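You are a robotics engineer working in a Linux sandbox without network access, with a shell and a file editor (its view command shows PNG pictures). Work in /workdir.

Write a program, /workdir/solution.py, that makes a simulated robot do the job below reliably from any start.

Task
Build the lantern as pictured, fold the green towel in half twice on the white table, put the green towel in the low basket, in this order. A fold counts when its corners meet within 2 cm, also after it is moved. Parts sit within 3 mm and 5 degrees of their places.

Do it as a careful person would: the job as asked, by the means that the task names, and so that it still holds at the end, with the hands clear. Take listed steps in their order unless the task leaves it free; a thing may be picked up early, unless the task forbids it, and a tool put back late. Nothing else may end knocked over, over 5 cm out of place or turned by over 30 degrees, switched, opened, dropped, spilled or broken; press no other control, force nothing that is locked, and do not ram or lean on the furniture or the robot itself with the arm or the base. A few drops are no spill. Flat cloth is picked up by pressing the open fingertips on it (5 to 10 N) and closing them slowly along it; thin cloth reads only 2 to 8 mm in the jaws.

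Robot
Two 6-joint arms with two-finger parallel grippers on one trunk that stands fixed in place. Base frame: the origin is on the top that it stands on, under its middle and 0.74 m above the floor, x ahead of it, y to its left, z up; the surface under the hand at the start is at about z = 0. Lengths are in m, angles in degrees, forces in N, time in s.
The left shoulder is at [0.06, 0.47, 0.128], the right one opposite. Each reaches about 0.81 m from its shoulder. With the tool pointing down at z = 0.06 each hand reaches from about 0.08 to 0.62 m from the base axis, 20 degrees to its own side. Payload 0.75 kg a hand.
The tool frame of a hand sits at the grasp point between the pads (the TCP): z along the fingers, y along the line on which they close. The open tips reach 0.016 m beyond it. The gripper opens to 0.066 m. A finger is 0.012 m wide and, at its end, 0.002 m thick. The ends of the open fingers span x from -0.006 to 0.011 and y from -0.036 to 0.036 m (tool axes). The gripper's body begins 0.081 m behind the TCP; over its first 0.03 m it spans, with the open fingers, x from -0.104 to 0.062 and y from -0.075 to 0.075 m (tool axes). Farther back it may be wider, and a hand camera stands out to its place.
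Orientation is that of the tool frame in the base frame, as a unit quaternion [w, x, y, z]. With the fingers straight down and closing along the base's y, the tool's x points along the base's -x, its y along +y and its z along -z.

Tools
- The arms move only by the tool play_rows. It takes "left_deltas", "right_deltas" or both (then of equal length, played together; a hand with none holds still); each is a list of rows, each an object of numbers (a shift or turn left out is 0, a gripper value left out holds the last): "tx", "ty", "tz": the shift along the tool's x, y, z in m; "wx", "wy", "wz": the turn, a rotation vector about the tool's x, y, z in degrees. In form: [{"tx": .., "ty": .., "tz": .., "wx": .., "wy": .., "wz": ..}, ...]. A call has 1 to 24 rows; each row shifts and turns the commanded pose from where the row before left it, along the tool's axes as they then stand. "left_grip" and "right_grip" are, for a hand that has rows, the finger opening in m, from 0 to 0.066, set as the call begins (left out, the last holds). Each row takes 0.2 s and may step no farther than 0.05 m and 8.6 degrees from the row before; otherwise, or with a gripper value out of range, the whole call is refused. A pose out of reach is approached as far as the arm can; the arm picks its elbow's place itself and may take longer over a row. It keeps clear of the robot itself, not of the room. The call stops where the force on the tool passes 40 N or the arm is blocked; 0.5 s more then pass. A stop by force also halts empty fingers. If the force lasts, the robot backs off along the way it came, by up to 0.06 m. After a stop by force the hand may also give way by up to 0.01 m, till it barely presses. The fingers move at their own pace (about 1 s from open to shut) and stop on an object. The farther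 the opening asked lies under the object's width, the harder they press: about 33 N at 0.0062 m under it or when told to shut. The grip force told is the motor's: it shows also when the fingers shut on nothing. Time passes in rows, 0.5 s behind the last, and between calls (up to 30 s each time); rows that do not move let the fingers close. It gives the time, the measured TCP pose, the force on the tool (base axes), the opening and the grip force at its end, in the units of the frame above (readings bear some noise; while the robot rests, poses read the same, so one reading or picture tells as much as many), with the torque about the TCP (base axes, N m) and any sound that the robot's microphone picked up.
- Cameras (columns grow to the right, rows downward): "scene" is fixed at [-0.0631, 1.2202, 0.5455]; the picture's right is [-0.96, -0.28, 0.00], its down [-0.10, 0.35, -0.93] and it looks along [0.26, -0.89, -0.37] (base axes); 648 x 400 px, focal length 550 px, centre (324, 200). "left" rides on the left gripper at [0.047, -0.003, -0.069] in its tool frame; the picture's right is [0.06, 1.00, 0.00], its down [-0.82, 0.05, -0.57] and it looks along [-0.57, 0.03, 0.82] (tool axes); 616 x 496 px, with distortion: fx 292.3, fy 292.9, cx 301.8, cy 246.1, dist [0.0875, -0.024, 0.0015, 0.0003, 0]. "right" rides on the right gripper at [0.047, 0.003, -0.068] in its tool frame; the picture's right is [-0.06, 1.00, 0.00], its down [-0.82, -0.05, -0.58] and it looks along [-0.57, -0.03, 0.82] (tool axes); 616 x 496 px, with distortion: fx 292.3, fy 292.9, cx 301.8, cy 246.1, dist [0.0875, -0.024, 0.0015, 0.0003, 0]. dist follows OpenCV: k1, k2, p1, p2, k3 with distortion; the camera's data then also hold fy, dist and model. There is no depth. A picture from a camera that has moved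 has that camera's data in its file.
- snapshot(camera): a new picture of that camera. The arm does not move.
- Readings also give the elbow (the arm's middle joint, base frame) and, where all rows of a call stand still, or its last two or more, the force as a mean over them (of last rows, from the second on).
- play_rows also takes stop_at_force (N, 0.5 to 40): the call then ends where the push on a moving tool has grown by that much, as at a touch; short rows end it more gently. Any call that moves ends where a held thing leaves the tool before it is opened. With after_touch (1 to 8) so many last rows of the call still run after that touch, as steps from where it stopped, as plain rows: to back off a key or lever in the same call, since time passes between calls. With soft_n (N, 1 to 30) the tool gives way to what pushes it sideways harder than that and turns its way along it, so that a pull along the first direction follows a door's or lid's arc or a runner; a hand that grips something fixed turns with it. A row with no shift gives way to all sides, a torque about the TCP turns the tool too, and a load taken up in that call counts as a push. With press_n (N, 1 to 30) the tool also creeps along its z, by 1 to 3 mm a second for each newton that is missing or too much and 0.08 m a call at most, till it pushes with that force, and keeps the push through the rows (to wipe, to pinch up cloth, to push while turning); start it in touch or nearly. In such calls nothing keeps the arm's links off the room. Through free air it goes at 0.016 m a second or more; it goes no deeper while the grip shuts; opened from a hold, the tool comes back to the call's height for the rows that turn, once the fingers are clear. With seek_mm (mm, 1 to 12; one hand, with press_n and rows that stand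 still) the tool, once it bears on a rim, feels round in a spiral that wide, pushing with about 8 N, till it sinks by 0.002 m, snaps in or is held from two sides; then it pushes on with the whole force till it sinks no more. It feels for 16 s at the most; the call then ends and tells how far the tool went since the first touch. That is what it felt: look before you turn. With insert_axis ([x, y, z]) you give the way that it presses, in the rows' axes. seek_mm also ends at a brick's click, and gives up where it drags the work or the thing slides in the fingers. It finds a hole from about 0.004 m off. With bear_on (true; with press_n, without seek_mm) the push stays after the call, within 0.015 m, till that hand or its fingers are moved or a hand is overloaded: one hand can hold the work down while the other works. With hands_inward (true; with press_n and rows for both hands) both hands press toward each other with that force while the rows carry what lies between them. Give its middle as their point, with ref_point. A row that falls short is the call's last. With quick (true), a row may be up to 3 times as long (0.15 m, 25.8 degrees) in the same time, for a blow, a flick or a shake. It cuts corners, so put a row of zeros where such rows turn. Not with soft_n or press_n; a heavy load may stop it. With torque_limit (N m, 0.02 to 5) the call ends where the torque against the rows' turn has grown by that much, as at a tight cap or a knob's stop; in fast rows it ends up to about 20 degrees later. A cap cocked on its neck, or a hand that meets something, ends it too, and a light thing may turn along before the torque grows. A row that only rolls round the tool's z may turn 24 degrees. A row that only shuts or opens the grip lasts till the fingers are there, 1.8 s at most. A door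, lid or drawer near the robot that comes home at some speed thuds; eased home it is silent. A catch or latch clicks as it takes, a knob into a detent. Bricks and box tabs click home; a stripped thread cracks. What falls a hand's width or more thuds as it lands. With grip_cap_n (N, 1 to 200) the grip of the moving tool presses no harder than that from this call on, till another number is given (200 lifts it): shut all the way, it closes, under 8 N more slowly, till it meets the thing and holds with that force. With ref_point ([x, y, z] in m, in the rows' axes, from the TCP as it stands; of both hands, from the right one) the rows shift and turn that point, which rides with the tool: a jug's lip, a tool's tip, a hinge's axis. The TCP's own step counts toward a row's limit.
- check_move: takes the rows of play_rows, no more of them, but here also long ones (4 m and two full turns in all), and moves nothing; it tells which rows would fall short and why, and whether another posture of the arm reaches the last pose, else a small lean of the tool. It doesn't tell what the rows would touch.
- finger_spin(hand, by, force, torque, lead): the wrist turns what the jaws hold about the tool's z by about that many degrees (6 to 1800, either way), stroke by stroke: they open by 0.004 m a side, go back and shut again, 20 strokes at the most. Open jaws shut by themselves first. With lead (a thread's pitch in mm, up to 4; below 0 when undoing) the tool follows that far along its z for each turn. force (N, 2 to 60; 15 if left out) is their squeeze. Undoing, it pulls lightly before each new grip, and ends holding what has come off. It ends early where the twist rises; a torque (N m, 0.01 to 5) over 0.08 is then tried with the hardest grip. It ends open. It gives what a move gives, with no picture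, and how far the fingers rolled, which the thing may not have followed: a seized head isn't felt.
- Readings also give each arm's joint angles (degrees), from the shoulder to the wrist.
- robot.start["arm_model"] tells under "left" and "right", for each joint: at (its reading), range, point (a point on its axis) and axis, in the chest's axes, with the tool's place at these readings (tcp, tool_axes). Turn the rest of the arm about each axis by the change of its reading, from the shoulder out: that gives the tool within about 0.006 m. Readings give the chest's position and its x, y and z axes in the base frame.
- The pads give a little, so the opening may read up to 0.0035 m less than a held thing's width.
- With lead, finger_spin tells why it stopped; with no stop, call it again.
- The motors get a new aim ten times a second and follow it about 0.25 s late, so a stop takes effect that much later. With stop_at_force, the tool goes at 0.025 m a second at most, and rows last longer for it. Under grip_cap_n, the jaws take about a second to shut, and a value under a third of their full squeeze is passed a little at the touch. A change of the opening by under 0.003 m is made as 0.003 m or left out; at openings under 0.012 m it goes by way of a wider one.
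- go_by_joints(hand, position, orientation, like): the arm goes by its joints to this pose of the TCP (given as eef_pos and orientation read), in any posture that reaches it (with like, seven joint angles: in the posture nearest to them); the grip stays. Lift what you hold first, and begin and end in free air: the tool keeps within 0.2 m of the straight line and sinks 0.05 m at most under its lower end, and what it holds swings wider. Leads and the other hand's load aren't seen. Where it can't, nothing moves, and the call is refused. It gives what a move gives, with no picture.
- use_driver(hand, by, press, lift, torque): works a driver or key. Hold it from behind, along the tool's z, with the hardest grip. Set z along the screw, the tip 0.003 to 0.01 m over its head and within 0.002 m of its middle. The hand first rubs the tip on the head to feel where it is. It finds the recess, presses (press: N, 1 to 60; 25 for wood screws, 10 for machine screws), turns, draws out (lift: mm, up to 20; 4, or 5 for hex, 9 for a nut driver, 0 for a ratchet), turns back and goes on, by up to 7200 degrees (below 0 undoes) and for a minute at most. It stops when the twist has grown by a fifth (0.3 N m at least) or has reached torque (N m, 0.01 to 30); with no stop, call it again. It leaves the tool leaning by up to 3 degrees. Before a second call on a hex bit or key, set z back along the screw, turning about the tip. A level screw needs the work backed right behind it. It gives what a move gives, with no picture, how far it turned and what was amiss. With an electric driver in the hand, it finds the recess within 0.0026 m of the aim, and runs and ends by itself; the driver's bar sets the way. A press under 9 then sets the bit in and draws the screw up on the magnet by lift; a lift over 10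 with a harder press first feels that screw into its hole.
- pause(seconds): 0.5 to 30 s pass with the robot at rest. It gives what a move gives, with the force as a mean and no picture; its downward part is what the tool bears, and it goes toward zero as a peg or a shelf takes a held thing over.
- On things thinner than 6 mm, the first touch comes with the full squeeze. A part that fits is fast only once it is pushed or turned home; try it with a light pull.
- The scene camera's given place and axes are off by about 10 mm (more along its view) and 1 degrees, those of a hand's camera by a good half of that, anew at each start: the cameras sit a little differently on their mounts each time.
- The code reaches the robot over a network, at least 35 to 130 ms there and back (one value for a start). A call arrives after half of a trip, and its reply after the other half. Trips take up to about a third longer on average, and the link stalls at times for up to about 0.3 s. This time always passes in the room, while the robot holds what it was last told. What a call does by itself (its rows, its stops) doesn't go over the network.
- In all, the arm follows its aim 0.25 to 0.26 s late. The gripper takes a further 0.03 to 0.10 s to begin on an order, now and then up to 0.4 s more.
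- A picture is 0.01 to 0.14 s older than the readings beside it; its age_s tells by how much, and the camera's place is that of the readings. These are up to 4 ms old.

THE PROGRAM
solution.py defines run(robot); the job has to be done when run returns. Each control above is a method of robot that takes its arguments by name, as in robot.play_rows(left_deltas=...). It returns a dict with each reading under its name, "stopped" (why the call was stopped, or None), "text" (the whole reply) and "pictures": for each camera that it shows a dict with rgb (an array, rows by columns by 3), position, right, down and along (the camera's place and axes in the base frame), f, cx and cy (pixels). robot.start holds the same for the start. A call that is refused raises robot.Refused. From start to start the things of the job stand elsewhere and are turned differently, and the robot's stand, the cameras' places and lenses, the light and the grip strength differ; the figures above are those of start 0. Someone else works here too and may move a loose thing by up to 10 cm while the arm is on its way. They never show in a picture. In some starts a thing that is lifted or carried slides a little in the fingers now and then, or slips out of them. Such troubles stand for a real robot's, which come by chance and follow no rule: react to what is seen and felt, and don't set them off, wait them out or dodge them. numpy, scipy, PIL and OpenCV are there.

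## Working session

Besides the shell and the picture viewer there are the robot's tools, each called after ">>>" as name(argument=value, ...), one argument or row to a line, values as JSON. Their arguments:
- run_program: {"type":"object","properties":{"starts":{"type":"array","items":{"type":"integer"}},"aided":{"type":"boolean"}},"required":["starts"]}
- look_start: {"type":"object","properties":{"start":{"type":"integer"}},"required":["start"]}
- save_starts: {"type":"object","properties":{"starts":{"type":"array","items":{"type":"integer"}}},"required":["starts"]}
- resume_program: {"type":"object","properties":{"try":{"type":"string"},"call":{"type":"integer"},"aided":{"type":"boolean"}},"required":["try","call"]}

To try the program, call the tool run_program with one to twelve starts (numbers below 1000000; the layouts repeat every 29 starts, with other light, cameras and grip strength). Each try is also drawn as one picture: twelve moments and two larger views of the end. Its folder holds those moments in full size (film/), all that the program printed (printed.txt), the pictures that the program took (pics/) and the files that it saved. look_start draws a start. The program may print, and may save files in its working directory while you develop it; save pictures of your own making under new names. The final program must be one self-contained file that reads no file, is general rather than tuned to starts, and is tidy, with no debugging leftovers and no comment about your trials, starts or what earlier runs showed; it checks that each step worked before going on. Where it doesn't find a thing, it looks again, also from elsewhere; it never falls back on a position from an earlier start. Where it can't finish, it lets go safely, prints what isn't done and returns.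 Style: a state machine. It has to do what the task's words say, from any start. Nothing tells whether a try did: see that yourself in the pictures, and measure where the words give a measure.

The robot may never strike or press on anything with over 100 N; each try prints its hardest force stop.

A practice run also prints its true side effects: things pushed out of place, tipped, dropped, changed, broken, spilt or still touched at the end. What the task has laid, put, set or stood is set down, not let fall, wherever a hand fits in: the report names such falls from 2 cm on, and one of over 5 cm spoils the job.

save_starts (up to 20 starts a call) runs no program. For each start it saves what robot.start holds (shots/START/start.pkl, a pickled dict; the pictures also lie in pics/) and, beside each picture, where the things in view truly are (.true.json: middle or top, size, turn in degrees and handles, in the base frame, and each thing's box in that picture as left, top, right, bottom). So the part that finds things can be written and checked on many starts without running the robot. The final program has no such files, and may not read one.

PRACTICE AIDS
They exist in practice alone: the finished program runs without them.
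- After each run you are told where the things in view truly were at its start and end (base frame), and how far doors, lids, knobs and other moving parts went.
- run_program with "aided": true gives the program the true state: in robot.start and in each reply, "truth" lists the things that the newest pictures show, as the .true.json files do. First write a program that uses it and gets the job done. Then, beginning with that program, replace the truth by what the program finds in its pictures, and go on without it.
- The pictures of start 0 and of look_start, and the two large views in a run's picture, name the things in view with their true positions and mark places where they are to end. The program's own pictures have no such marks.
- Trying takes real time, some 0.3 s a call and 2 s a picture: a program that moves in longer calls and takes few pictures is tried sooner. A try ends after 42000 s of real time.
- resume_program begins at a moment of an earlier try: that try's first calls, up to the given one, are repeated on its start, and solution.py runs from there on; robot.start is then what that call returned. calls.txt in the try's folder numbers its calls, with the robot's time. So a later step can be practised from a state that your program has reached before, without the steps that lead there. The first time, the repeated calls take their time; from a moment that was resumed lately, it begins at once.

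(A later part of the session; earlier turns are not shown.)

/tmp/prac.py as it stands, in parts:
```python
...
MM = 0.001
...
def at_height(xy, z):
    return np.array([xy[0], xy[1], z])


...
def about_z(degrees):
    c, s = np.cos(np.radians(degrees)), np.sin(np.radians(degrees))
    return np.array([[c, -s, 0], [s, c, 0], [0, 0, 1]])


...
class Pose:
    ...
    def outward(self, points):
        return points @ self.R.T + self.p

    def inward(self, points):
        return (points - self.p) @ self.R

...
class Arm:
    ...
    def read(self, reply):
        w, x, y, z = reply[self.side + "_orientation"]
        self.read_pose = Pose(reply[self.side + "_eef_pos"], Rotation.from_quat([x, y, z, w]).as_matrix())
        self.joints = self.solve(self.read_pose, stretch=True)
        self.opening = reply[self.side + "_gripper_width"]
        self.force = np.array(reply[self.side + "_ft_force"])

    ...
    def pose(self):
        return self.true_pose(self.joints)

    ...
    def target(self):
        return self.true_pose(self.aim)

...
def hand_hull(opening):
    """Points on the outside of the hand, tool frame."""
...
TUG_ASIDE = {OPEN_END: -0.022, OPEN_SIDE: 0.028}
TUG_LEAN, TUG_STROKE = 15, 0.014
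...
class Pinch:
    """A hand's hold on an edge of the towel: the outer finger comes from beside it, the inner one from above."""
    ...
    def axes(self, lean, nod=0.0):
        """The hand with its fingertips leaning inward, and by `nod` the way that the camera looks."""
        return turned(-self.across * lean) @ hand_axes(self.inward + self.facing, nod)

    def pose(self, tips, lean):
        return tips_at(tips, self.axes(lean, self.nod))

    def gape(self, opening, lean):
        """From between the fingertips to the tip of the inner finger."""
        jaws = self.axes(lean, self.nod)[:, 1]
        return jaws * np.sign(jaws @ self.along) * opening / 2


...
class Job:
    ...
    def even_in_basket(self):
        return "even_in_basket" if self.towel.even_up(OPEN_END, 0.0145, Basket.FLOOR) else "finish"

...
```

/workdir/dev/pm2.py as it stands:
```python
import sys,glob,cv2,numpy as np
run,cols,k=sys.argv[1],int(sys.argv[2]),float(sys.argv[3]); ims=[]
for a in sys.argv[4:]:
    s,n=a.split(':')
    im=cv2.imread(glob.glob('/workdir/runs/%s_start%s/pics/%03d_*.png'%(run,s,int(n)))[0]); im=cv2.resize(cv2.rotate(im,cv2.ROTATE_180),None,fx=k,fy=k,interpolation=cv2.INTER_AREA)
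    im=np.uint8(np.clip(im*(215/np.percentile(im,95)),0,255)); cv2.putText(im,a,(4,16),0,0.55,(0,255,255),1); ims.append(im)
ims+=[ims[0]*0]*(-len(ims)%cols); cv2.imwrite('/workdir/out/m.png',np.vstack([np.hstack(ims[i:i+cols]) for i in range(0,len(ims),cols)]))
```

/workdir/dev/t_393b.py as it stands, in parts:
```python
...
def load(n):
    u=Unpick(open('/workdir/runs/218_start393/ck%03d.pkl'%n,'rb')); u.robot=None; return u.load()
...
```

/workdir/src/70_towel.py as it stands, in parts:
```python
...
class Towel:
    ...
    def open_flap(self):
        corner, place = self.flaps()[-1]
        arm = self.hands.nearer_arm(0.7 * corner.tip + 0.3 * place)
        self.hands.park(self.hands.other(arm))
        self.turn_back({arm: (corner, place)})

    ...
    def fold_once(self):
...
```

```bash
cd /workdir && grep -n "class Basket" -A42 src/60_cloth.py; for s in 447 431 435 388 413 443; do echo "## $s"; sed -n '/== check_basket/,$p' runs/236_start$s/notes.txt | cut -c1-170 | head -14; done
```

```text
157:class Basket:
158-    """The low wire basket: the middle of its floor and the heading of its long sides."""
159-
160-    LENGTH, WIDTH, HEIGHT = 0.368, 0.188, 0.068    # of its rim
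161-    FLOOR = 0.005
162-
163-    def __init__(self, middle, turn):
164-        self.frame, self.middle, self.turn = Pose(middle, about_z(turn)), middle, turn
165-
166-    def clearance(self, points):
167-        beyond = np.abs(self.frame.inward(points)) - [self.LENGTH / 2, self.WIDTH / 2, self.HEIGHT]
168-        return np.where(beyond.max(1) > 0, np.linalg.norm(np.maximum(beyond, 0), axis=1), beyond.max(1)).min()
169-
170-    def overstep(self, points):
171-        """How far beyond its walls those of the points lie that are lower than its rim."""
172-        beyond = np.abs(self.frame.inward(points)) - [self.LENGTH / 2, self.WIDTH / 2, self.HEIGHT]
173-        return beyond[beyond[:, 2] < 0.003, :2].max()
174-
175-
176-def find_basket(views, near, sides_needed, turns=np.arange(-90, 90, 1.5)):
177-    """The basket near a place, by the dark wire of its rim; None unless so many of its sides show."""
178-    chart = Chart(near - 0.42, near + 0.42, 0.003)
179-    wire, seen = np.zeros((2, *chart.shape), np.float32)
180-    for view in views:
181-        light, valid = view.from_above(chart, Basket.HEIGHT)
182-        bright = np.log(light[..., 1] + 0.02)
183-        valid = cv2.erode(np.uint8(valid & ~(cv2.morphologyEx(np.uint8(is_green(light)), cv2.MORPH_OPEN, disc(3)) > 0)), disc(2))
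184-        wire += valid * np.clip(cv2.morphologyEx(bright, cv2.MORPH_BLACKHAT, disc(3)), 0, 1.2) * np.clip(1.5 - 5 * light[..., 1], 0, 1)
185-        seen += valid
186-    shown = np.float32(seen > 0)
187-    wire = blurred(wire / np.maximum(seen, 1), 0.6)
188-    best = (0.0, None, None)
189-    for turn in turns:
190-        sides = []
191-        for angle, long, apart in ((turn, Basket.LENGTH, Basket.WIDTH), (turn + 90, Basket.WIDTH, Basket.LENGTH)):
192-            half, out = (long / 2 - 0.015) / chart.step, direction(angle + 90) / chart.step
193-            total, count = (line_mean(image, direction(angle), -half, half) for image in (wire, shown))
194-            line = total / (count + 0.1)
195-            sides += [slid(line, out * way * apart / 2) - 0.5 * slid(line, out * way * (apart / 2 + 0.009)) for way in (1, -1)]
196-        merit = np.mean(sides, axis=0) + np.sort(sides, axis=0)[-sides_needed]
197-        if merit.max() > best[0]:
198-            cell = np.unravel_index(merit.argmax(), merit.shape)
199-            best = (merit.max(), Basket(at_height(chart.place(cell), 0), turn), sorted(side[cell] for side in sides))
## 447
== check_basket call 473 real 1313
# 105
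# 106
inside 336.3 -6.6
== even_in_basket call 477 real 1318
# 107
corner [ 247.5 -397.4] 9.4 -77.6 0.87 0.88
# 108
ledge 15.0
TROUBLE the basket is in the hand's way
TRUTH 243,-396,7 237,-406,11 243,-397,21 248,-399,26 | rel 0,1 -6,-9 5,-2 | out 243,-396,7 265,-536,38 471,-513,7 460,-370,16 top 46 open 0.27
== finish call 481 real 1323
== end None call 484 real 1327
## 431
== check_basket call 592 real 1657
# 126
# 127
inside 333.1 2.0
== even_in_basket call 596 real 1662
# 128
corner [ 228.4 -404.5] 12.4 -68.6 0.85 0.77
# 129
ledge 28.0
TROUBLE the basket is in the hand's way
TRUTH 240,-400,7 234,-417,11 250,-409,21 256,-402,24 | rel -10,9 -16,-8 6,7 | out 240,-400,7 276,-540,14 492,-502,10 458,-368,30 top 43 open 0.26
== finish call 600 real 1667
== end None call 603 real 1671
## 435
== check_basket call 463 real 1384
# 103
# 104
inside 336.8 -3.8
== even_in_basket call 467 real 1389
# 105
corner [ 238.5 -393.4] 5.7 -75.3 0.65 0.87
# 106
ledge 25.0
TROUBLE the basket is in the hand's way
TRUTH 265,-390,7 247,-402,7 267,-387,20 267,-391,29 | rel -2,-3 -20,-15 0,-4 | out 247,-402,7 275,-525,35 487,-512,22 482,-372,18 top 48 open 0.27
== finish call 471 real 1394
== end None call 474 real 1399
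## 388
== check_basket call 459 real 1291
# 105
# 106
inside 335.1 -7.0
== even_in_basket call 463 real 1296
# 107
corner [ 238.7 -413.1] 12.1 -77.9 0.89 0.94
# 108
ledge 21.0
TROUBLE the basket is in the hand's way
TRUTH 250,-412,7 244,-416,11 253,-410,19 261,-400,21 | rel -3,-2 -9,-6 8,10 | out 244,-416,11 269,-547,7 478,-534,25 469,-391,10 top 42 open 0.27
== finish call 467 real 1302
== end None call 470 real 1307
## 413
== check_basket call 477 real 1270
# 115
# 116
inside 327.2 -5.0
== even_in_basket call 481 real 1276
# 117
corner [ 273.5 -396.3] 12.9 -80.1 0.92 0.97
# 118
ledge 17.0
tips [ 281.4 -417.3    7. ] [-0.3  0.1 10.1] room -28.9
TRUTH 278,-392,7 273,-398,11 270,-403,18 281,-395,24 | rel 8,11 3,5 11,8 | out 273,-398,11 304,-535,37 512,-504,24 498,-361,7 top 42 open 0.27
== even_in_basket call 499 real 1334
# 119
corner [ 266.5 -397.3] 12.9 -80.1 0.88 0.90
## 443
== check_basket call 454 real 1256
# 110
# 111
inside 337.2 -3.7
== even_in_basket call 458 real 1261
# 112
corner [ 332.5 -396.4] 15.5 -80.5 0.92 0.88
# 113
ledge 17.0
tips [ 340.6 -417.3    8.5] [-0.4  0.6  9.1] room -30.7
STOPPED 473 stopped in row 3 (right hand): the held thing left the tool; the commanded pose is now the measured one
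TRUTH 330,-395,7 319,-400,9 315,-410,16 327,-399,26 | rel 15,15 4,10 12,11 | out 319,-400,9 351,-543,34 557,-503,7 545,-362,8 top 40 open 0.27
== even_in_basket call 476 real 1328
# 114
```

```bash
cd /workdir && sed -n '/== find_basket/,$p' runs/236_start410/notes.txt | grep -v "^#\|^room\|^carried" | sed -e 's/| rel.*| out/| out/' | cut -c1-200 | head -50
```

```text
== find_basket call 188 real 318
basket [ 455. -468.    0.] -1.5 [54.3 58.9 81.4 94.3]
basket [ 455. -468.    0.] -1.5 [52.5 57.3 83.4 90.2]
== look_at_towel call 195 real 329
spread 0 1077.8 [ 400.6 -102.1] 5.2 [ 268.1 -338.3] [ 566.8 -310.4] [527.9 140.3] [239.6 100.1]
== open_flap call 205 real 341
corner [435.4 -47.2] 186.7 99.7 0.95 0.92
hover [-0.8  0.5 -4.5]
hover [-0.5 -0.3  2.9]
take right touch 4.5 shut [-0.5 -0.3  8.4] 4.7 lean 0.0 w 0.0
hover [-0.4  1.  -0.2]
take right touch 4.5 shut [-0.4  1.   3.9] 0.8 lean 0.0 w 4.7
TRUTH 329,-275,3 372,-88,8 468,51,4 286,28,30 | out 206,44,15 329,-275,3 451,-170,3 409,120,5 top 45 open 0.57
== look_at_towel call 239 real 469
spread 1 761.4 [349.7 -51.3] 12.5 [ 272.2 -263.4] [ 462.5 -163.6] [464.7 148. ] [199.5  73.6]
== check_fold call 247 real 483
corner [ 278.  -214.6] 481.0 382.0 0.74 0.24
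corner [ 305.2 -267.4] 475.0 361.0 0.46 0.39
corner [ 289.2 -233.4] 481.0 379.0 0.96 0.02
corner [ 324.2 -274.4] 487.0 385.0 0.92 0.69
misfit right [-19.   7.] [-19.   7.]
corner [281.3  14.6] 349.0 280.0 0.24 0.90
corner [204.5  48.6] 397.0 283.0 0.42 0.50
corner [206.5  47.6] 397.0 283.0 0.57 0.83
misfit left [-2.  1.] [-2.  1.]
== slide_towel call 252 real 493
slid left 0 [252.7  19.3   0. ] [-57.1  73.8   0. ] -12.5 [ 3.8 -2.6  6.5] [ 2.5 -6.4  2.9]
TRUTH 277,-223,3 326,-38,8 427,90,4 229,87,14 | out 160,116,11 277,-223,3 403,-122,3 375,164,6 top 37 open 0.60
== look_at_towel call 266 real 552
spread 1 763.7 [301.7   2.5] 9.4 [ 216.4 -209. ] [ 414.5 -115.7] [422.5 186.3] [153.4 148.4]
== even_first_fold call 273 real 560
corner [ 248.4 -195. ] 120.4 -5.6 0.92 0.08
TROUBLE a corner of the towel is not where it was
TRUTH 277,-223,3 326,-38,8 427,90,4 229,87,14 | out 160,116,11 277,-223,3 403,-122,3 375,164,6 top 37 open 0.60
== fold_twice call 276 real 562
corner [159.4 118.4] 393.0 279.0 0.92 1.00
corner [158.4 120.4] 393.0 279.0 0.95 0.96
pinch left nod -3 off -20.0 touch 1.7 a 43.8 side 51.2 [-0.3  2.2 14.2]
shut 7.9
TRUTH 274,-222,3 326,-38,8 426,94,4 222,82,12 | out 166,114,11 274,-222,3 403,-122,3 368,164,8 top 39 open 0.58
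corner [176.7 -81.3] 491.5 374.5 0.07 0.93
corner [214.7 -73.3] 467.5 371.5 0.00 0.97
goal left [0. 0.]
landing 28
TRUTH 162,-88,3 293,44,8 413,168,14 242,-7,8 | out 134,112,3 162,-88,3 335,-57,14 413,168,14 top 54 open 0.41
== look_at_towel call 305 real 676
spread 1 520.5 [279.6  39.9] 7.8 [164.2 -86.4] [406.7 -42. ] [411.9 174.3] [135.5 113.7]
== slide_towel call 311 real 683
slid right 0 [276.5 -25.    0. ] [-13.4 -94.6   0. ] -7.8 [2.2 3.4 9.7] [2.4 8.4 5. ]
TRUTH 149,-176,3 281,-40,8 401,80,7 230,-95,10 | out 120,26,3 149,-176,3 323,-140,13 401,80,7 top 45 open 0.44
```

```bash
cd /workdir && cat > dev/t_take2.py <<'E'
import glob,re,sys
num=lambda l:[float(x) for x in re.findall(r'-?\d+\.?\d*',l)]
for f in sorted(glob.glob('/workdir/runs/*/notes.txt')):
    name=f.split('/')[-2]
    if int(name[:3])<int(sys.argv[1]): continue
    t=open(f).read()
    for m in re.finditer(r'== open_flap.*?\n(.*?)==',t,re.S):
        b=m.group(1); out=[]
        for l in b.split('\n'):
            if l.startswith('hover'): out.append('h%.1f'%num(l)[2])
            if l.startswith('take'): n=num(l); out.append('[t%.1f %.1f>%.1f w%.1f]'%(n[0],n[3],n[4],n[6]))
            if l.startswith('carried'): out.append('cw%.1f'%num(l)[-1])
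            if l.startswith('TRUTH'): out.append('open '+l.split()[-1])
        print(name[:3],name[9:],*out)
E
python3 dev/t_take2.py 205; ls runs/236_start410/film | head -20
```

```text
209 372 [t3.7 3.0>2.4 w4.6] cw4.6 open 0.93
209 372 [t4.2 5.4>3.7 w5.3] cw5.3 open 1.00
209 373 [t3.5 3.0>2.1 w3.4] cw3.4 open 0.94
209 373 [t3.8 5.2>4.3 w4.2] cw3.8 open 1.00
209 374 [t3.6 5.1>2.4 w4.3] cw4.3 open 0.93
209 374 [t6.0 5.4>3.9 w3.6] cw3.6 open 1.00
209 381 [t5.1 3.9>1.2 w5.1] cw4.8 open 0.93
209 381 [t5.9 4.7>3.1 w4.8] cw4.8 open 1.00
209 384 [t3.1 4.9>2.9 w4.8] cw4.8 open 0.94
209 384 [t2.8 5.1>3.8 w4.0] cw4.0 open 1.00
209 385 [t3.7 1.9>1.5 w4.0] cw4.0 open 0.57
209 387 [t2.7 5.3>3.0 w4.6] cw4.6 open 0.94
209 387 [t3.3 5.0>3.8 w3.0] cw3.0 open 1.00
209 388 [t1.5 5.1>2.4 w5.9] cw5.9 open 0.94
209 388 [t1.4 5.5>4.5 w4.0] cw3.8 open 1.00
209 389 [t3.2 4.9>2.0 w3.8] cw3.8 open 0.94
209 389 [t4.2 4.9>4.4 w3.4] cw3.4 open 1.00
209 390 [t2.6 5.9>2.2 w4.2] cw4.1 open 0.93
209 390 [t2.1 5.5>4.7 w4.2] cw4.1 open 1.00
209 391 [t2.1 6.1>3.7 w5.5] cw5.5 open 0.94
209 391 [t2.3 5.2>4.1 w5.5] cw5.5 open 1.00
213 385 h-3.6 h0.4 [t4.4 5.9>5.4 w4.0] cw4.0 open 0.93
213 385 h-1.0 [t4.5 4.5>4.0 w4.3] cw4.0 open 1.00
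216 403 h0.3 [t2.6 5.8>3.9 w4.9] cw4.9
216 403 h-3.1 h2.1 [t5.4 7.6>4.0 w0.0] h-0.7 [t5.4 3.4>1.0 w5.5] cw5.3
227 404 h-0.3 [t3.3 5.2>4.2 w4.2] cw4.2 open 0.93
227 404 h-1.4 [t2.9 4.1>2.7 w4.7] cw4.6 open 1.00
227 405 h-0.4 [t1.3 5.1>3.1 w3.6] cw3.2 open 0.94
227 405 h-1.0 [t2.1 4.5>3.7 w4.0] cw4.0 open 1.00
227 406 h-3.5 h-0.2 [t3.6 5.3>3.6 w6.0] cw6.0 open 0.93
227 406 h0.1 [t3.8 5.6>5.0 w4.2] cw4.2 open 0.99
227 407 h-5.1 h-1.6 [t4.1 3.9>3.3 w4.9] cw4.9 open 0.93
227 407 h-1.1 [t4.4 4.4>3.4 w4.9] cw4.9 open 0.99
227 410 h-1.1 [t4.1 4.4>1.4 w3.4] cw3.4 open 0.93
227 410 h0.1 [t5.4 5.6>4.0 w5.3] cw5.3 open 1.00
227 411 h-0.4 [t3.6 5.1>2.4 w4.9] cw4.9 open 0.94
227 411 h-0.3 [t3.8 5.2>3.3 w5.4] cw5.4 open 1.00
227 413 h-1.3 [t1.9 4.2>3.0 w3.9] cw3.9 open 0.94
227 413 h-1.3 [t2.0 4.2>2.8 w6.2] cw3.9 open 1.00
230 1025 h-1.4 [t3.5 4.1>3.0 w4.4] cw4.0 open 0.94
230 1025 h-1.1 [t5.1 4.4>1.8 w3.7] cw3.7 open 1.00
230 1034 h-1.6 [t3.8 3.9>2.7 w3.8] cw3.8 open 0.94
230 1034 h0.6 [t4.6 6.1>4.2 w6.2] cw4.1 open 1.00
230 329 h0.0 [t3.7 5.5>3.7 w4.3] cw4.3 open 0.93
230 329 h-0.5 [t4.2 5.0>1.8 w4.3] cw4.3 open 1.00
230 345 h-0.9 [t2.9 4.6>2.9 w5.1] cw5.1 open 0.94
230 345 h-0.8 [t5.7 4.7>3.0 w4.8] cw4.8 open 1.00
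230 423 h-1.0 [t3.7 4.5>1.9 w4.2] cw4.2 open 0.94
230 423 h-2.1 h0.6 [t2.9 6.1>4.0 w4.0] cw4.0 open 1.00
230 425 h-1.0 [t3.9 4.5>3.2 w6.2] cw4.2 open 0.94
230 425 h0.8 [t4.8 6.3>5.6 w3.8] cw3.8 open 1.00
235 1034 h-0.2 [t4.4 5.3>3.6 w4.3] cw4.3 open 0.94
235 1034 h-0.2 [t3.2 5.3>2.4 w4.3] cw4.3 open 1.00
235 388 h-0.9 [t1.0 4.6>1.4 w4.7] cw4.5 open 0.93
235 388 h-0.8 [t1.4 4.7>3.7 w3.6] cw3.6 open 1.00
235 406 h-0.9 [t3.3 4.6>4.4 w4.6] cw4.4 open 0.93
235 406 h0.7 [t3.7 6.2>5.4 w4.0] cw4.0 open 0.99
235 410 h-2.1 h3.8 [t4.5 9.3>5.7 w0.0] h-1.0 [t4.5 3.1>0.8 w4.7] cw4.5 open 0.90
235 410 h-0.7 [t5.5 4.8>2.0 w4.2] cw4.1 open 0.99
235 413 h-0.2 [t2.1 5.3>2.4 w4.2] cw3.9 open 0.94
235 413 h-0.0 [t2.3 5.5>3.0 w6.7] cw6.7 open 1.00
235 431 h-1.0 [t3.4 4.5>2.5 w3.5] cw3.5 open 0.94
235 431 h-1.5 [t3.2 4.0>2.6 w3.0] cw3.0 open 1.00
235 435 h-2.0 h-1.0 [t3.3 4.5>2.8 w3.6] cw3.4 open 0.93
235 435 h-1.3 [t3.7 4.2>3.6 w3.1] cw3.1 open 0.99
235 438 h-2.0 h-1.9 h-0.6 [t3.1 4.9>3.9 w5.5] cw5.5 open 0.94
235 438 h-0.3 [t4.5 5.2>3.6 w4.9] cw4.9 open 1.00
235 443 h-0.8 [t4.5 4.7>3.3 w3.3] cw3.3 open 0.93
235 443 h-0.8 [t4.9 4.7>4.0 w3.3] cw3.0 open 1.00
235 447 h0.6 [t3.3 6.1>5.1 w3.7] cw3.7 open 0.94
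235 447 h-1.1 [t4.5 4.4>3.8 w4.0] cw4.0 open 1.00
235 448 h-1.0 [t2.5 4.5>2.7 w5.3] cw5.3 open 0.95
235 448 h-0.5 [t2.2 5.0>2.8 w4.4] cw4.4 open 1.00
236 388 h-0.3 [t1.7 5.2>2.2 w5.2] cw5.0 open 0.94
236 388 h-0.9 [t1.9 4.6>3.6 w5.4] cw5.2 open 1.00
236 410 h-4.5 h2.9 [t4.5 8.4>4.7 w0.0] h-0.2 [t4.5 3.9>0.8 w4.7] cw4.5 open 0.57
236 413 h0.4 [t2.1 5.9>4.2 w4.2] cw4.2 open 0.94
236 413 h-1.0 [t1.9 4.5>3.0 w4.2] cw4.2 open 1.00
236 431 h0.7 [t3.4 6.2>3.5 w3.9] cw3.9 open 0.94
236 431 h-0.1 [t3.3 5.4>3.3 w5.3] cw5.3 open 1.00
236 435 h-0.4 [t3.3 5.1>2.7 w5.6] cw5.6 open 0.93
236 435 h-0.4 [t3.4 5.1>4.0 w3.4] cw3.1 open 0.99
236 443 h0.6 [t4.5 6.1>5.5 w0.0] h-0.4 [t4.5 3.7>2.6 w6.9] cw6.9 open 0.93
236 443 h-0.4 [t4.8 5.1>3.5 w4.8] cw4.8 open 1.00
236 447 h-1.0 [t3.2 4.5>3.2 w5.4] cw5.3 open 0.94
236 447 h-0.6 [t4.1 4.9>3.6 w3.6] cw3.6 open 1.00
236 448 h1.5 [t2.4 7.0>3.2 w3.9] cw3.9 open 0.94
236 448 h-1.3 [t2.6 4.2>2.0 w4.4] cw4.1 open 1.00
00_0s.png
01_92s.png
02_152s.png
03_302s.png
04_510s.png
05_655s.png
06_733s.png
07_861s.png
08_924s.png
09_986s.png
10_1019s.png
11_1083s.png
```

```bash
cd /workdir && cat > dev/t_bt.py <<'E'
import sys,glob,re
sys.path.insert(0,'/tmp'); import prac
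from prac import *
class U(Unpick):
    def find_class(s,m,n): return getattr(prac,n) if hasattr(prac,n) and not m.startswith(('numpy','scipy','builtins')) else super().find_class(m,n)
for d in sorted(glob.glob('/workdir/runs/236*')+glob.glob('/workdir/runs/230*')+glob.glob('/workdir/runs/227*')):
    m=re.search(r'== even_in_basket.*== finish call (\d+)',open(d+'/notes.txt').read(),re.S)
    if not m: continue
    u=U(open(d+'/ck%03d.pkl'%int(m.group(1)),'rb')); u.robot=None; job=u.load()
    T=job.towel; H=T.hands; B=H.basket
    pinch = Pinch(T.right, T.open_corner.inward + 45, -90, TUG_ASIDE[-1], opening=0.032)
    frame=Pose(at_height(T.open_corner.tip,0),about_z(pinch.inward))
    pinch.nod=min(range(-30,31,3),key=lambda n:np.abs(pinch.axes(16,n)-T.right.target.R).sum())
    pin=frame.outward(np.array([0.005,pinch.aside,0.016]))
    start = pinch.pose(pin + pinch.gape(pinch.opening, TUG_LEAN), TUG_LEAN)
    hull=hand_hull(pinch.opening); P=B.frame.inward(start.outward(hull)); be=np.abs(P)-[B.LENGTH/2,B.WIDTH/2,B.HEIGHT]
    low=be[:,2]<0.003; i=np.where(low,be[:,:2].max(1),-9).argmax()
    print(d[-12:],'pin',(B.frame.inward(pin)/MM).round(),'nod',pinch.nod,'turn %.0f'%(pinch.inward-B.turn),'over',(be[i]/MM).round(),(hull[i]/MM).round())
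E
python3 dev/t_bt.py; python3 dev/pm2.py 236 2 1.0 447:108 388:108 435:106 413:118
```

```text
227_start404 pin [-114.   47.   16.] nod 0 turn 2 over [-36. -29. -15.] [ 22. -38. -28.]
227_start405 pin [-95.  59.  16.] nod 0 turn -9 over [-60. -10. -15.] [ 22. -38. -28.]
227_start406 pin [-88.  56.  16.] nod 0 turn -8 over [-66. -15. -15.] [ 22. -38. -28.]
227_start407 pin [-100.   60.   16.] nod 0 turn -3 over [-53. -13. -15.] [ 22. -38. -28.]
227_start410 pin [-102.   53.   16.] nod 0 turn -7 over [-52. -17. -15.] [ 22. -38. -28.]
227_start411 pin [-84.  56.  16.] nod 0 turn -8 over [-71. -14. -15.] [ 22. -38. -28.]
227_start413 pin [-94.  61.  16.] nod 0 turn -7 over [-60. -10. -15.] [ 22. -38. -28.]
30_start1025 pin [-112.   43.   16.] nod 0 turn 4 over [-38. -33. -15.] [ 22. -38. -28.]
30_start1034 pin [-96.  61.  16.] nod -3 turn -3 over [-57. -14. -14.] [ 22. -38. -28.]
230_start329 pin [-110.   48.   16.] nod 0 turn 2 over [-41. -28. -15.] [ 22. -38. -28.]
230_start345 pin [-115.   36.   16.] nod 0 turn 7 over [-34. -43. -15.] [ 22. -38. -28.]
230_start423 pin [-107.   47.   16.] nod 15 turn 2 over [-50.  34.   3.] [ 66. -25. -62.]
230_start425 pin [-112.   61.   16.] nod -12 turn -5 over [-39. -20. -12.] [ 22. -38. -28.]
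236_start388 pin [-125.   31.   16.] nod 21 turn 6 over [-52.  24.   0.] [ 66.   0. -62.]
236_start413 pin [-126.   35.   16.] nod 0 turn 10 over [-23. -46. -15.] [ 22. -38. -28.]
236_start431 pin [-143.   25.   16.] nod -24 turn 15 over [-56.  19. -11.] [-104.  -25.  -81.]
236_start435 pin [-129.   45.   16.] nod 18 turn 7 over [-22.  32.  -2.] [ 66. -25. -62.]
236_start443 pin [-140.   33.   16.] nod 0 turn 6 over [ -9. -45. -15.] [ 22. -38. -28.]
236_start447 pin [-119.   41.   16.] nod 15 turn 6 over [-32.  25.   3.] [ 66. -25. -62.]
236_start448 pin [-118.   37.   16.] nod 0 turn 2 over [-33. -39. -15.] [ 22. -38. -28.]Traceback (most recent call last):
  File "/workdir/dev/pm2.py", line 5, in <module>
    im=cv2.imread(glob.glob('/workdir/runs/%s_start%s/pics/%03d_*.png'%(run,s,int(n)))[0]); im=cv2.resize(cv2.rotate(im,cv2.ROTATE_180),None,fx=k,fy=k,interpolation=cv2.INTER_AREA)
                  ~~~~~~~~~~~~~~~~~~~~~~~~~~~~~~~~~~~~~~~~~~~~~~~~~~~~~~~~~~~~~~~~~~~~^^^
IndexError: list index out of range
```

View /workdir/out/m.png

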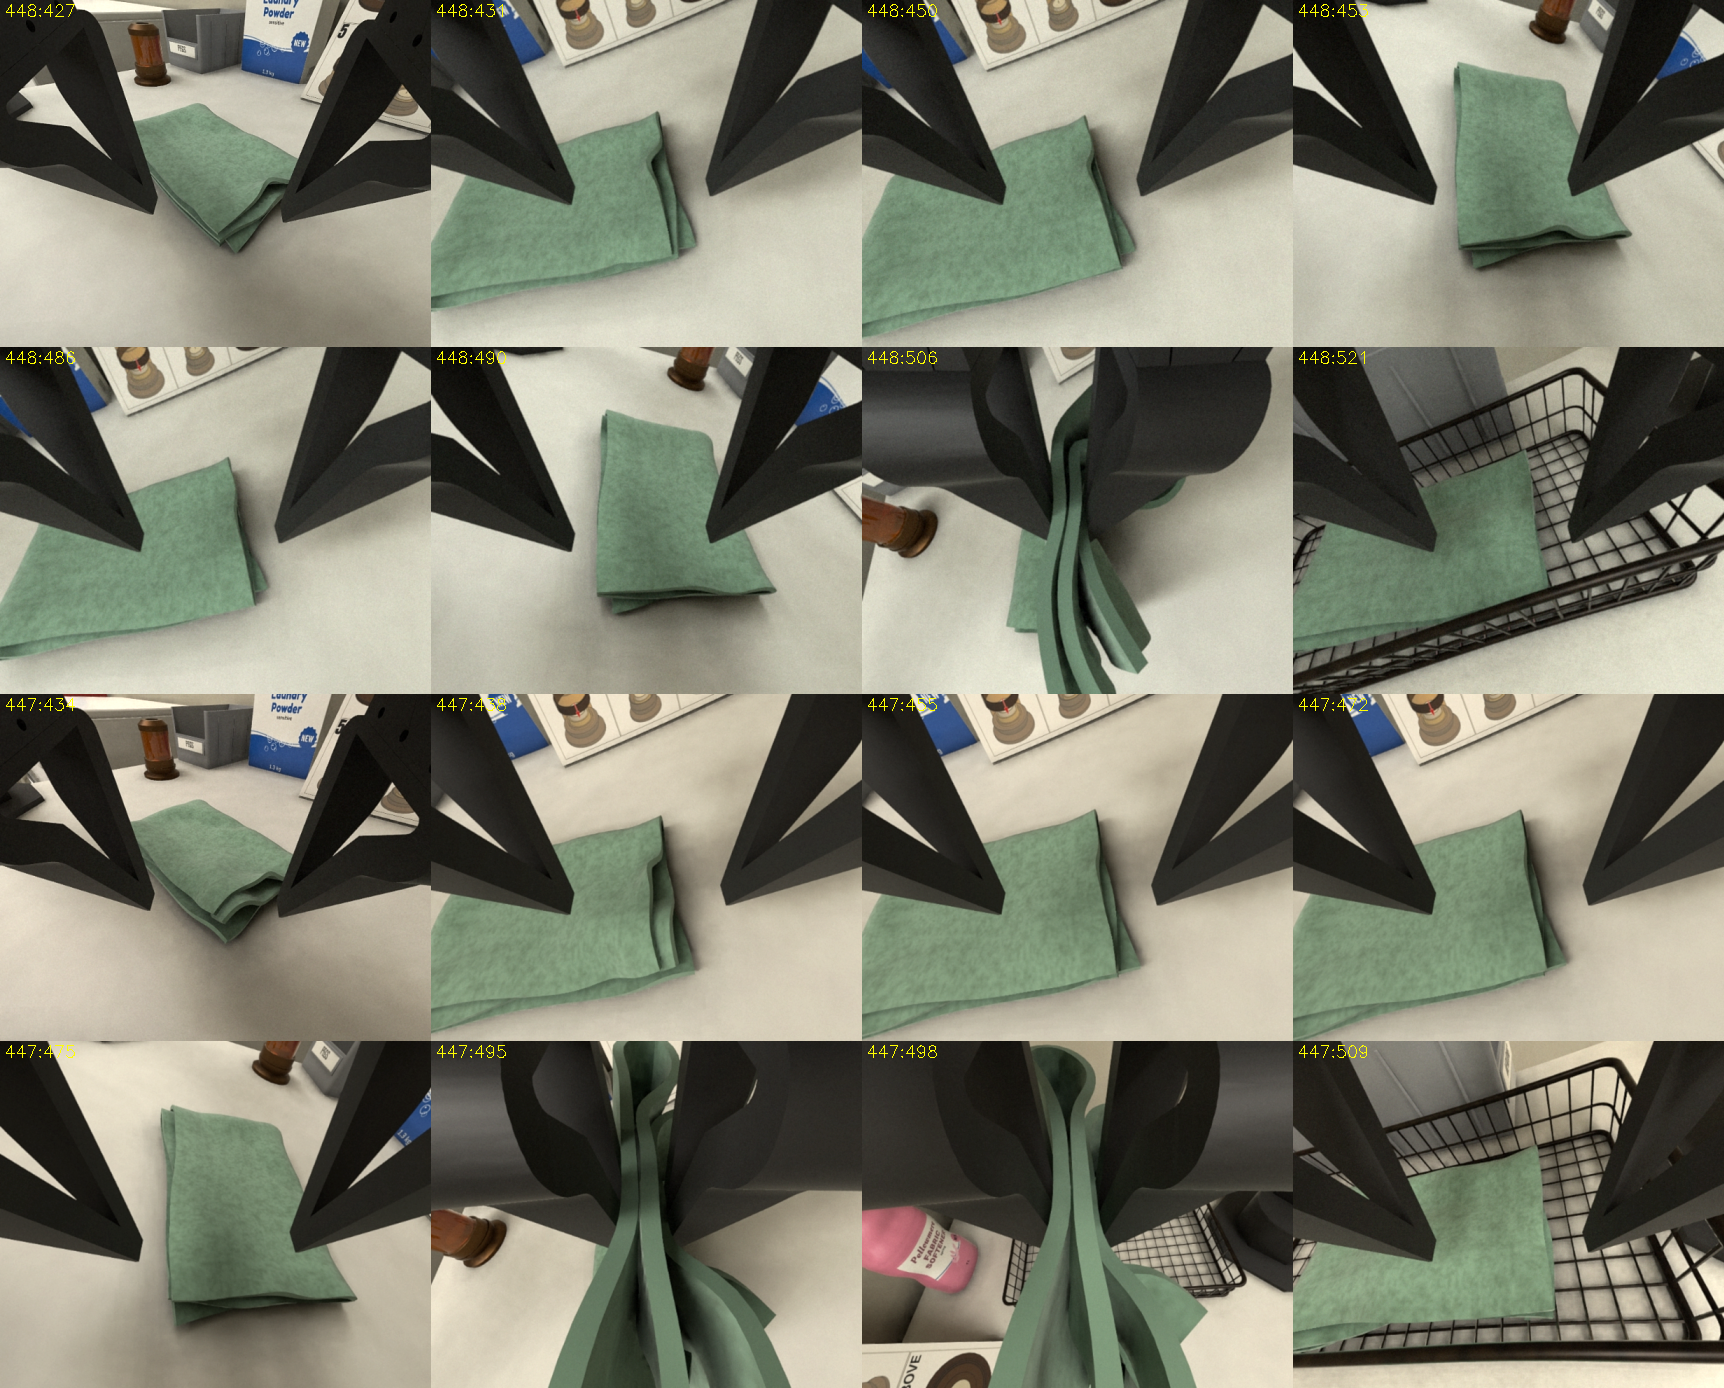

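```bash
cd /workdir && ls runs/236_start448 | grep -v "pkl" ; grep -h "^FIRST_AIM" final_2*.py bak_src_2[3-6]/70*; cat > dev/t_f1b.py <<'E'
import glob,re,sys,numpy as np
num=lambda l:[float(x) for x in re.findall(r'-?\d+\.?\d*',l)]
def tr(l): return np.array([[int(x) for x in c.split(',')] for c in l.split('|')[0].split()[1:5]])
R=[]
for f in sorted(glob.glob('/workdir/runs/*/notes.txt')):
    name=f.split('/')[-2]
    if int(name[:3])<int(sys.argv[1]): continue
    t=open(f).read()
    m=re.search(r'== fold_once.*?\n(.*?)==',t,re.S)
    if not m: continue
    L=m.group(1).split('\n'); T=[tr(l) for l in L if l.startswith('TRUTH')]
    P=[tr(l) for l in t[:m.start()].split('\n') if l.startswith('TRUTH')]
    if len(T)<2 or not P: continue
    w=num([l for l in L if l.startswith('shut')][0]); p=[num(l) for l in L if l.startswith('pinch')]; c=[num(l) for l in L if l.startswith('carried')]
    R.append((w[0],'%s %-4s R w%.1f>%.1f a%.0f F%4.1f moved %s land %s car %s | L w%.1f moved %s land %s'%(name[:3],name[9:],w[0],c[-1][-2],p[0][3],p[0][-1],T[0][1]-P[-1][1],(T[1][1]-T[1][0])[:2],np.round(c[-1][:3]),w[1],T[0][2]-P[-1][2],(T[1][2]-T[1][3])[:2])))
for r in sorted(R): print(r[1])
E
python3 dev/t_f1b.py 205
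```

```text
calls.txt
film
film.png
notes.txt
pics
printed.txt
solution.py
FIRST_AIM, SECOND_AIM = {"left": (0.019, 0.01), "right": (0.032, 0.015)}, {"left": (0.0235, -0.001)}
FIRST_AIM, SECOND_AIM = {"left": (0.019, 0.01), "right": (0.032, 0.015)}, {"left": (0.0235, -0.001)}
FIRST_AIM, SECOND_AIM = {"left": (0.019, 0.01), "right": (0.032, 0.015)}, {"left": (0.0235, -0.001)}
FIRST_AIM, SECOND_AIM = {"left": (0.019, 0.01), "right": (0.032, 0.015)}, {"left": (0.0235, -0.001)}
FIRST_AIM, SECOND_AIM = {"left": (0.0215, 0.011), "right": (0.032, 0.016)}, {"left": (0.0235, 0.0005)}
FIRST_AIM, SECOND_AIM = {"left": (0.019, 0.01), "right": (0.032, 0.015)}, {"left": (0.0225, -0.001)}
FIRST_AIM, SECOND_AIM = {"left": (0.019, 0.01), "right": (0.032, 0.015)}, {"left": (0.0235, -0.001)}
FIRST_AIM, SECOND_AIM = {"left": (0.019, 0.01), "right": (0.032, 0.015)}, {"left": (0.0235, -0.001)}
FIRST_AIM, SECOND_AIM = {"left": (0.019, 0.01), "right": (0.032, 0.015)}, {"left": (0.0235, -0.001)}
230 329  R w2.5>2.2 a38 F 0.1 moved [-14  11   3] land [ 11 -12] car [2. 2. 2.] | L w5.0 moved [-14  -4   2] land [ 18 -25]
227 410  R w2.6>2.5 a40 F 2.1 moved [-16  11  30] land [-4 -6] car [ 0. -1. -0.] | L w4.0 moved [-15  -5   2] land [-1 -8]
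230 1034 R w2.6>2.4 a38 F 0.4 moved [-18   8  14] land [  8 -12] car [1. 0. 3.] | L w4.1 moved [-12  -2   2] land [ 17 -16]
227 404  R w2.7>2.7 a40 F 3.0 moved [-16  12  27] land [-3 -8] car [ 2. -2.  0.] | L w4.2 moved [-15  -5   2] land [ 0 -7]
227 405  R w2.9>2.5 a40 F 0.4 moved [-14  11  21] land [  7 -11] car [ 4. -1.  1.] | L w5.4 moved [-13  -6   1] land [ -1 -10]
209 387  R w3.0>2.7 a39 F-0.1 moved [-16   3   5] land [  2 -11] car [11.  1. 14.] | L w6.5 moved [-13  -5   1] land [ -7 -11]
235 410  R w3.0>2.7 a40 F 1.6 moved [-18  15  17] land [  5 -16] car [1. 1. 1.] | L w4.0 moved [-14  -4   2] land [-13 -20]
235 413  R w3.1>2.5 a40 F 6.8 moved [-18  14  29] land [-7 -7] car [ 1. -1.  1.] | L w4.5 moved [-15  -5   1] land [-5 -9]
232 329  R w3.2>2.5 a39 F-0.7 moved [-16   5  10] land [  3 -11] car [-0. -0.  1.] | L w4.3 moved [-13  -6   2] land [ -1 -12]
230 425  R w3.5>2.6 a38 F 0.4 moved [-15   8   9] land [ 2 -9] car [ 0. -1.  0.] | L w6.7 moved [-13  -1   1] land [ 40 -23]
235 443  R w3.6>3.0 a40 F 2.8 moved [-17  10  30] land [-3 -7] car [ 1. -2.  2.] | L w4.2 moved [-16  -5   2] land [-4 -8]
227 411  R w3.8>2.4 a41 F 0.3 moved [-16   1  -1] land [ 23 -13] car [3. 0. 1.] | L w5.9 moved [-12  -4   2] land [  0 -14]
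235 435  R w3.9>3.9 a40 F 3.0 moved [-18   4  -6] land [ -4 -14] car [ 2. -1.  0.] | L w4.5 moved [-16  -5   2] land [ -8 -11]
209 374  R w4.0>4.0 a39 F-0.1 moved [-16   6  -3] land [-1 -9] car [6. 2. 8.] | L w4.0 moved [-13  -3   1] land [ 2 -8]
230 1025 R w4.0>2.6 a38 F-1.0 moved [-14   8  10] land [ 15 -12] car [-1.  1. -1.] | L w4.3 moved [-14  -2   2] land [ 22 -18]
235 431  R w4.1>3.9 a41 F 4.4 moved [-19   2  -4] land [ -2 -13] car [ 0. -2.  0.] | L w6.2 moved [-13  -5   2] land [ -7 -11]
230 345  R w4.2>4.0 a40 F 0.7 moved [-18   3  -5] land [ -1 -12] car [-0.  1.  0.] | L w4.2 moved [-14  -1   2] land [ -3 -10]
209 384  R w4.4>3.6 a40 F 9.0 moved [-14   6  24] land [-4 -6] car [ 3. -2.  0.] | L w4.0 moved [-15  -5   2] land [ 0 -8]
235 448  R w4.4>4.1 a39 F 1.4 moved [-15   6  -5] land [  1 -12] car [1. 0. 2.] | L w3.9 moved [-14  -5   1] land [ -8 -11]
235 388  R w5.2>2.7 a40 F 8.0 moved [-15  13  25] land [  8 -16] car [ 2. -1.  0.] | L w4.0 moved [-15  -6   2] land [ -7 -16]
209 389  R w5.8>5.6 a40 F 5.7 moved [-19   5  -4] land [ -1 -10] car [ 3. -2. -0.] | L w4.5 moved [-15  -4   2] land [ -4 -10]
209 373  R w6.1>2.7 a41 F 2.3 moved [-12   5  21] land [  2 -11] car [ 2. -1.  1.] | L w3.8 moved [-15  -4   0] land [ -1 -12]
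235 447  R w6.1>2.7 a40 F 2.6 moved [-15  10  25] land [  5 -12] car [ 1. -2.  1.] | L w4.0 moved [-15  -5   2] land [ -6 -13]
209 391  R w6.4>2.9 a40 F 3.6 moved [-16  10  24] land [  7 -14] car [ 2. -1. -0.] | L w5.2 moved [-13  -6   0] land [ -3 -14]
236 448  R w6.4>2.5 a40 F-0.3 moved [-14   3   6] land [ 19 -13] car [2. 0. 1.] | L w3.9 moved [-14  -6   1] land [ -5 -15]
230 423  R w6.6>3.0 a40 F 9.8 moved [-16  10  23] land [  0 -10] car [ 4. -2.  1.] | L w4.0 moved [-15  -5   2] land [ -1 -12]
209 390  R w6.7>2.8 a41 F 0.1 moved [-12   5  15] land [ 6 -9] car [ 2. -0.  2.] | L w4.3 moved [-17  -7   2] land [ -1 -13]
235 1034 R w6.7>3.4 a40 F 0.1 moved [-12   6  -6] land [-22  -7] car [ 1. -0.  3.] | L w6.2 moved [-12  -1   2] land [-13  -8]
236 447  R w6.7>3.2 a40 F 5.5 moved [-18   9  24] land [  3 -12] car [ 3. -1.  0.] | L w4.0 moved [-16  -4   2] land [ -5 -12]
209 388  R w6.8>3.2 a40 F 7.3 moved [-13   9  23] land [  2 -11] car [ 2. -0. -0.] | L w4.3 moved [-13  -5   0] land [ -2 -13]
236 388  R w7.2>3.1 a40 F 6.5 moved [-13   6  14] land [  2 -10] car [ 2. -2.  2.] | L w6.3 moved [-13  -6   0] land [ -6 -14]
227 407  R w7.3>3.4 a40 F 7.2 moved [-12   4  17] land [ 0 -8] car [ 3. -1.  1.] | L w4.7 moved [-15  -5   2] land [ -2 -10]
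236 443  R w7.5>3.3 a40 F 6.4 moved [-14   4  14] land [-1 -9] car [ 2. -0.  1.] | L w5.4 moved [-14  -6   2] land [  1 -10]
209 381  R w7.8>3.4 a40 F 9.9 moved [-19  12  24] land [ 0 -8] car [ 2. -1.  0.] | L w4.4 moved [-14  -6   2] land [ 1 -9]
235 438  R w7.8>3.4 a40 F 9.1 moved [-16  12  22] land [-2 -9] car [ 2. -2.  2.] | L w3.9 moved [-14  -4   0] land [ -3 -10]
236 431  R w7.8>3.5 a40 F 8.2 moved [-12   4  15] land [  3 -14] car [ 0. -1.  1.] | L w4.8 moved [-12  -6   2] land [ -4 -14]
209 372  R w8.0>3.4 a39 F 5.6 moved [-13   5  15] land [  1 -10] car [ 3. -2. -0.] | L w4.2 moved [-16  -5   2] land [ -2 -10]
235 406  R w8.0>2.8 a40 F 3.8 moved [-11   1   9] land [  0 -12] car [ 3. -1.  1.] | L w4.4 moved [-16  -5   2] land [ -5 -11]
227 413  R w8.4>2.8 a40 F10.4 moved [-14   5  15] land [ 1 -9] car [ 2. -1.  1.] | L w4.2 moved [-14  -6   2] land [  0 -10]
236 413  R w8.4>3.4 a40 F 7.8 moved [-13   3  14] land [  1 -11] car [ 2. -1.  1.] | L w5.0 moved [-14  -4   2] land [ -4 -13]
236 435  R w8.4>3.1 a40 F 7.3 moved [-17  17  12] land [  6 -19] car [3. 0. 1.] | L w3.9 moved [-15  -7   1] land [-12 -19]
227 406  R w8.6>4.0 a40 F 9.2 moved [-11   2  12] land [-2 -8] car [ 1. -1.  1.] | L w4.2 moved [-16  -5   2] land [-1 -9]
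```

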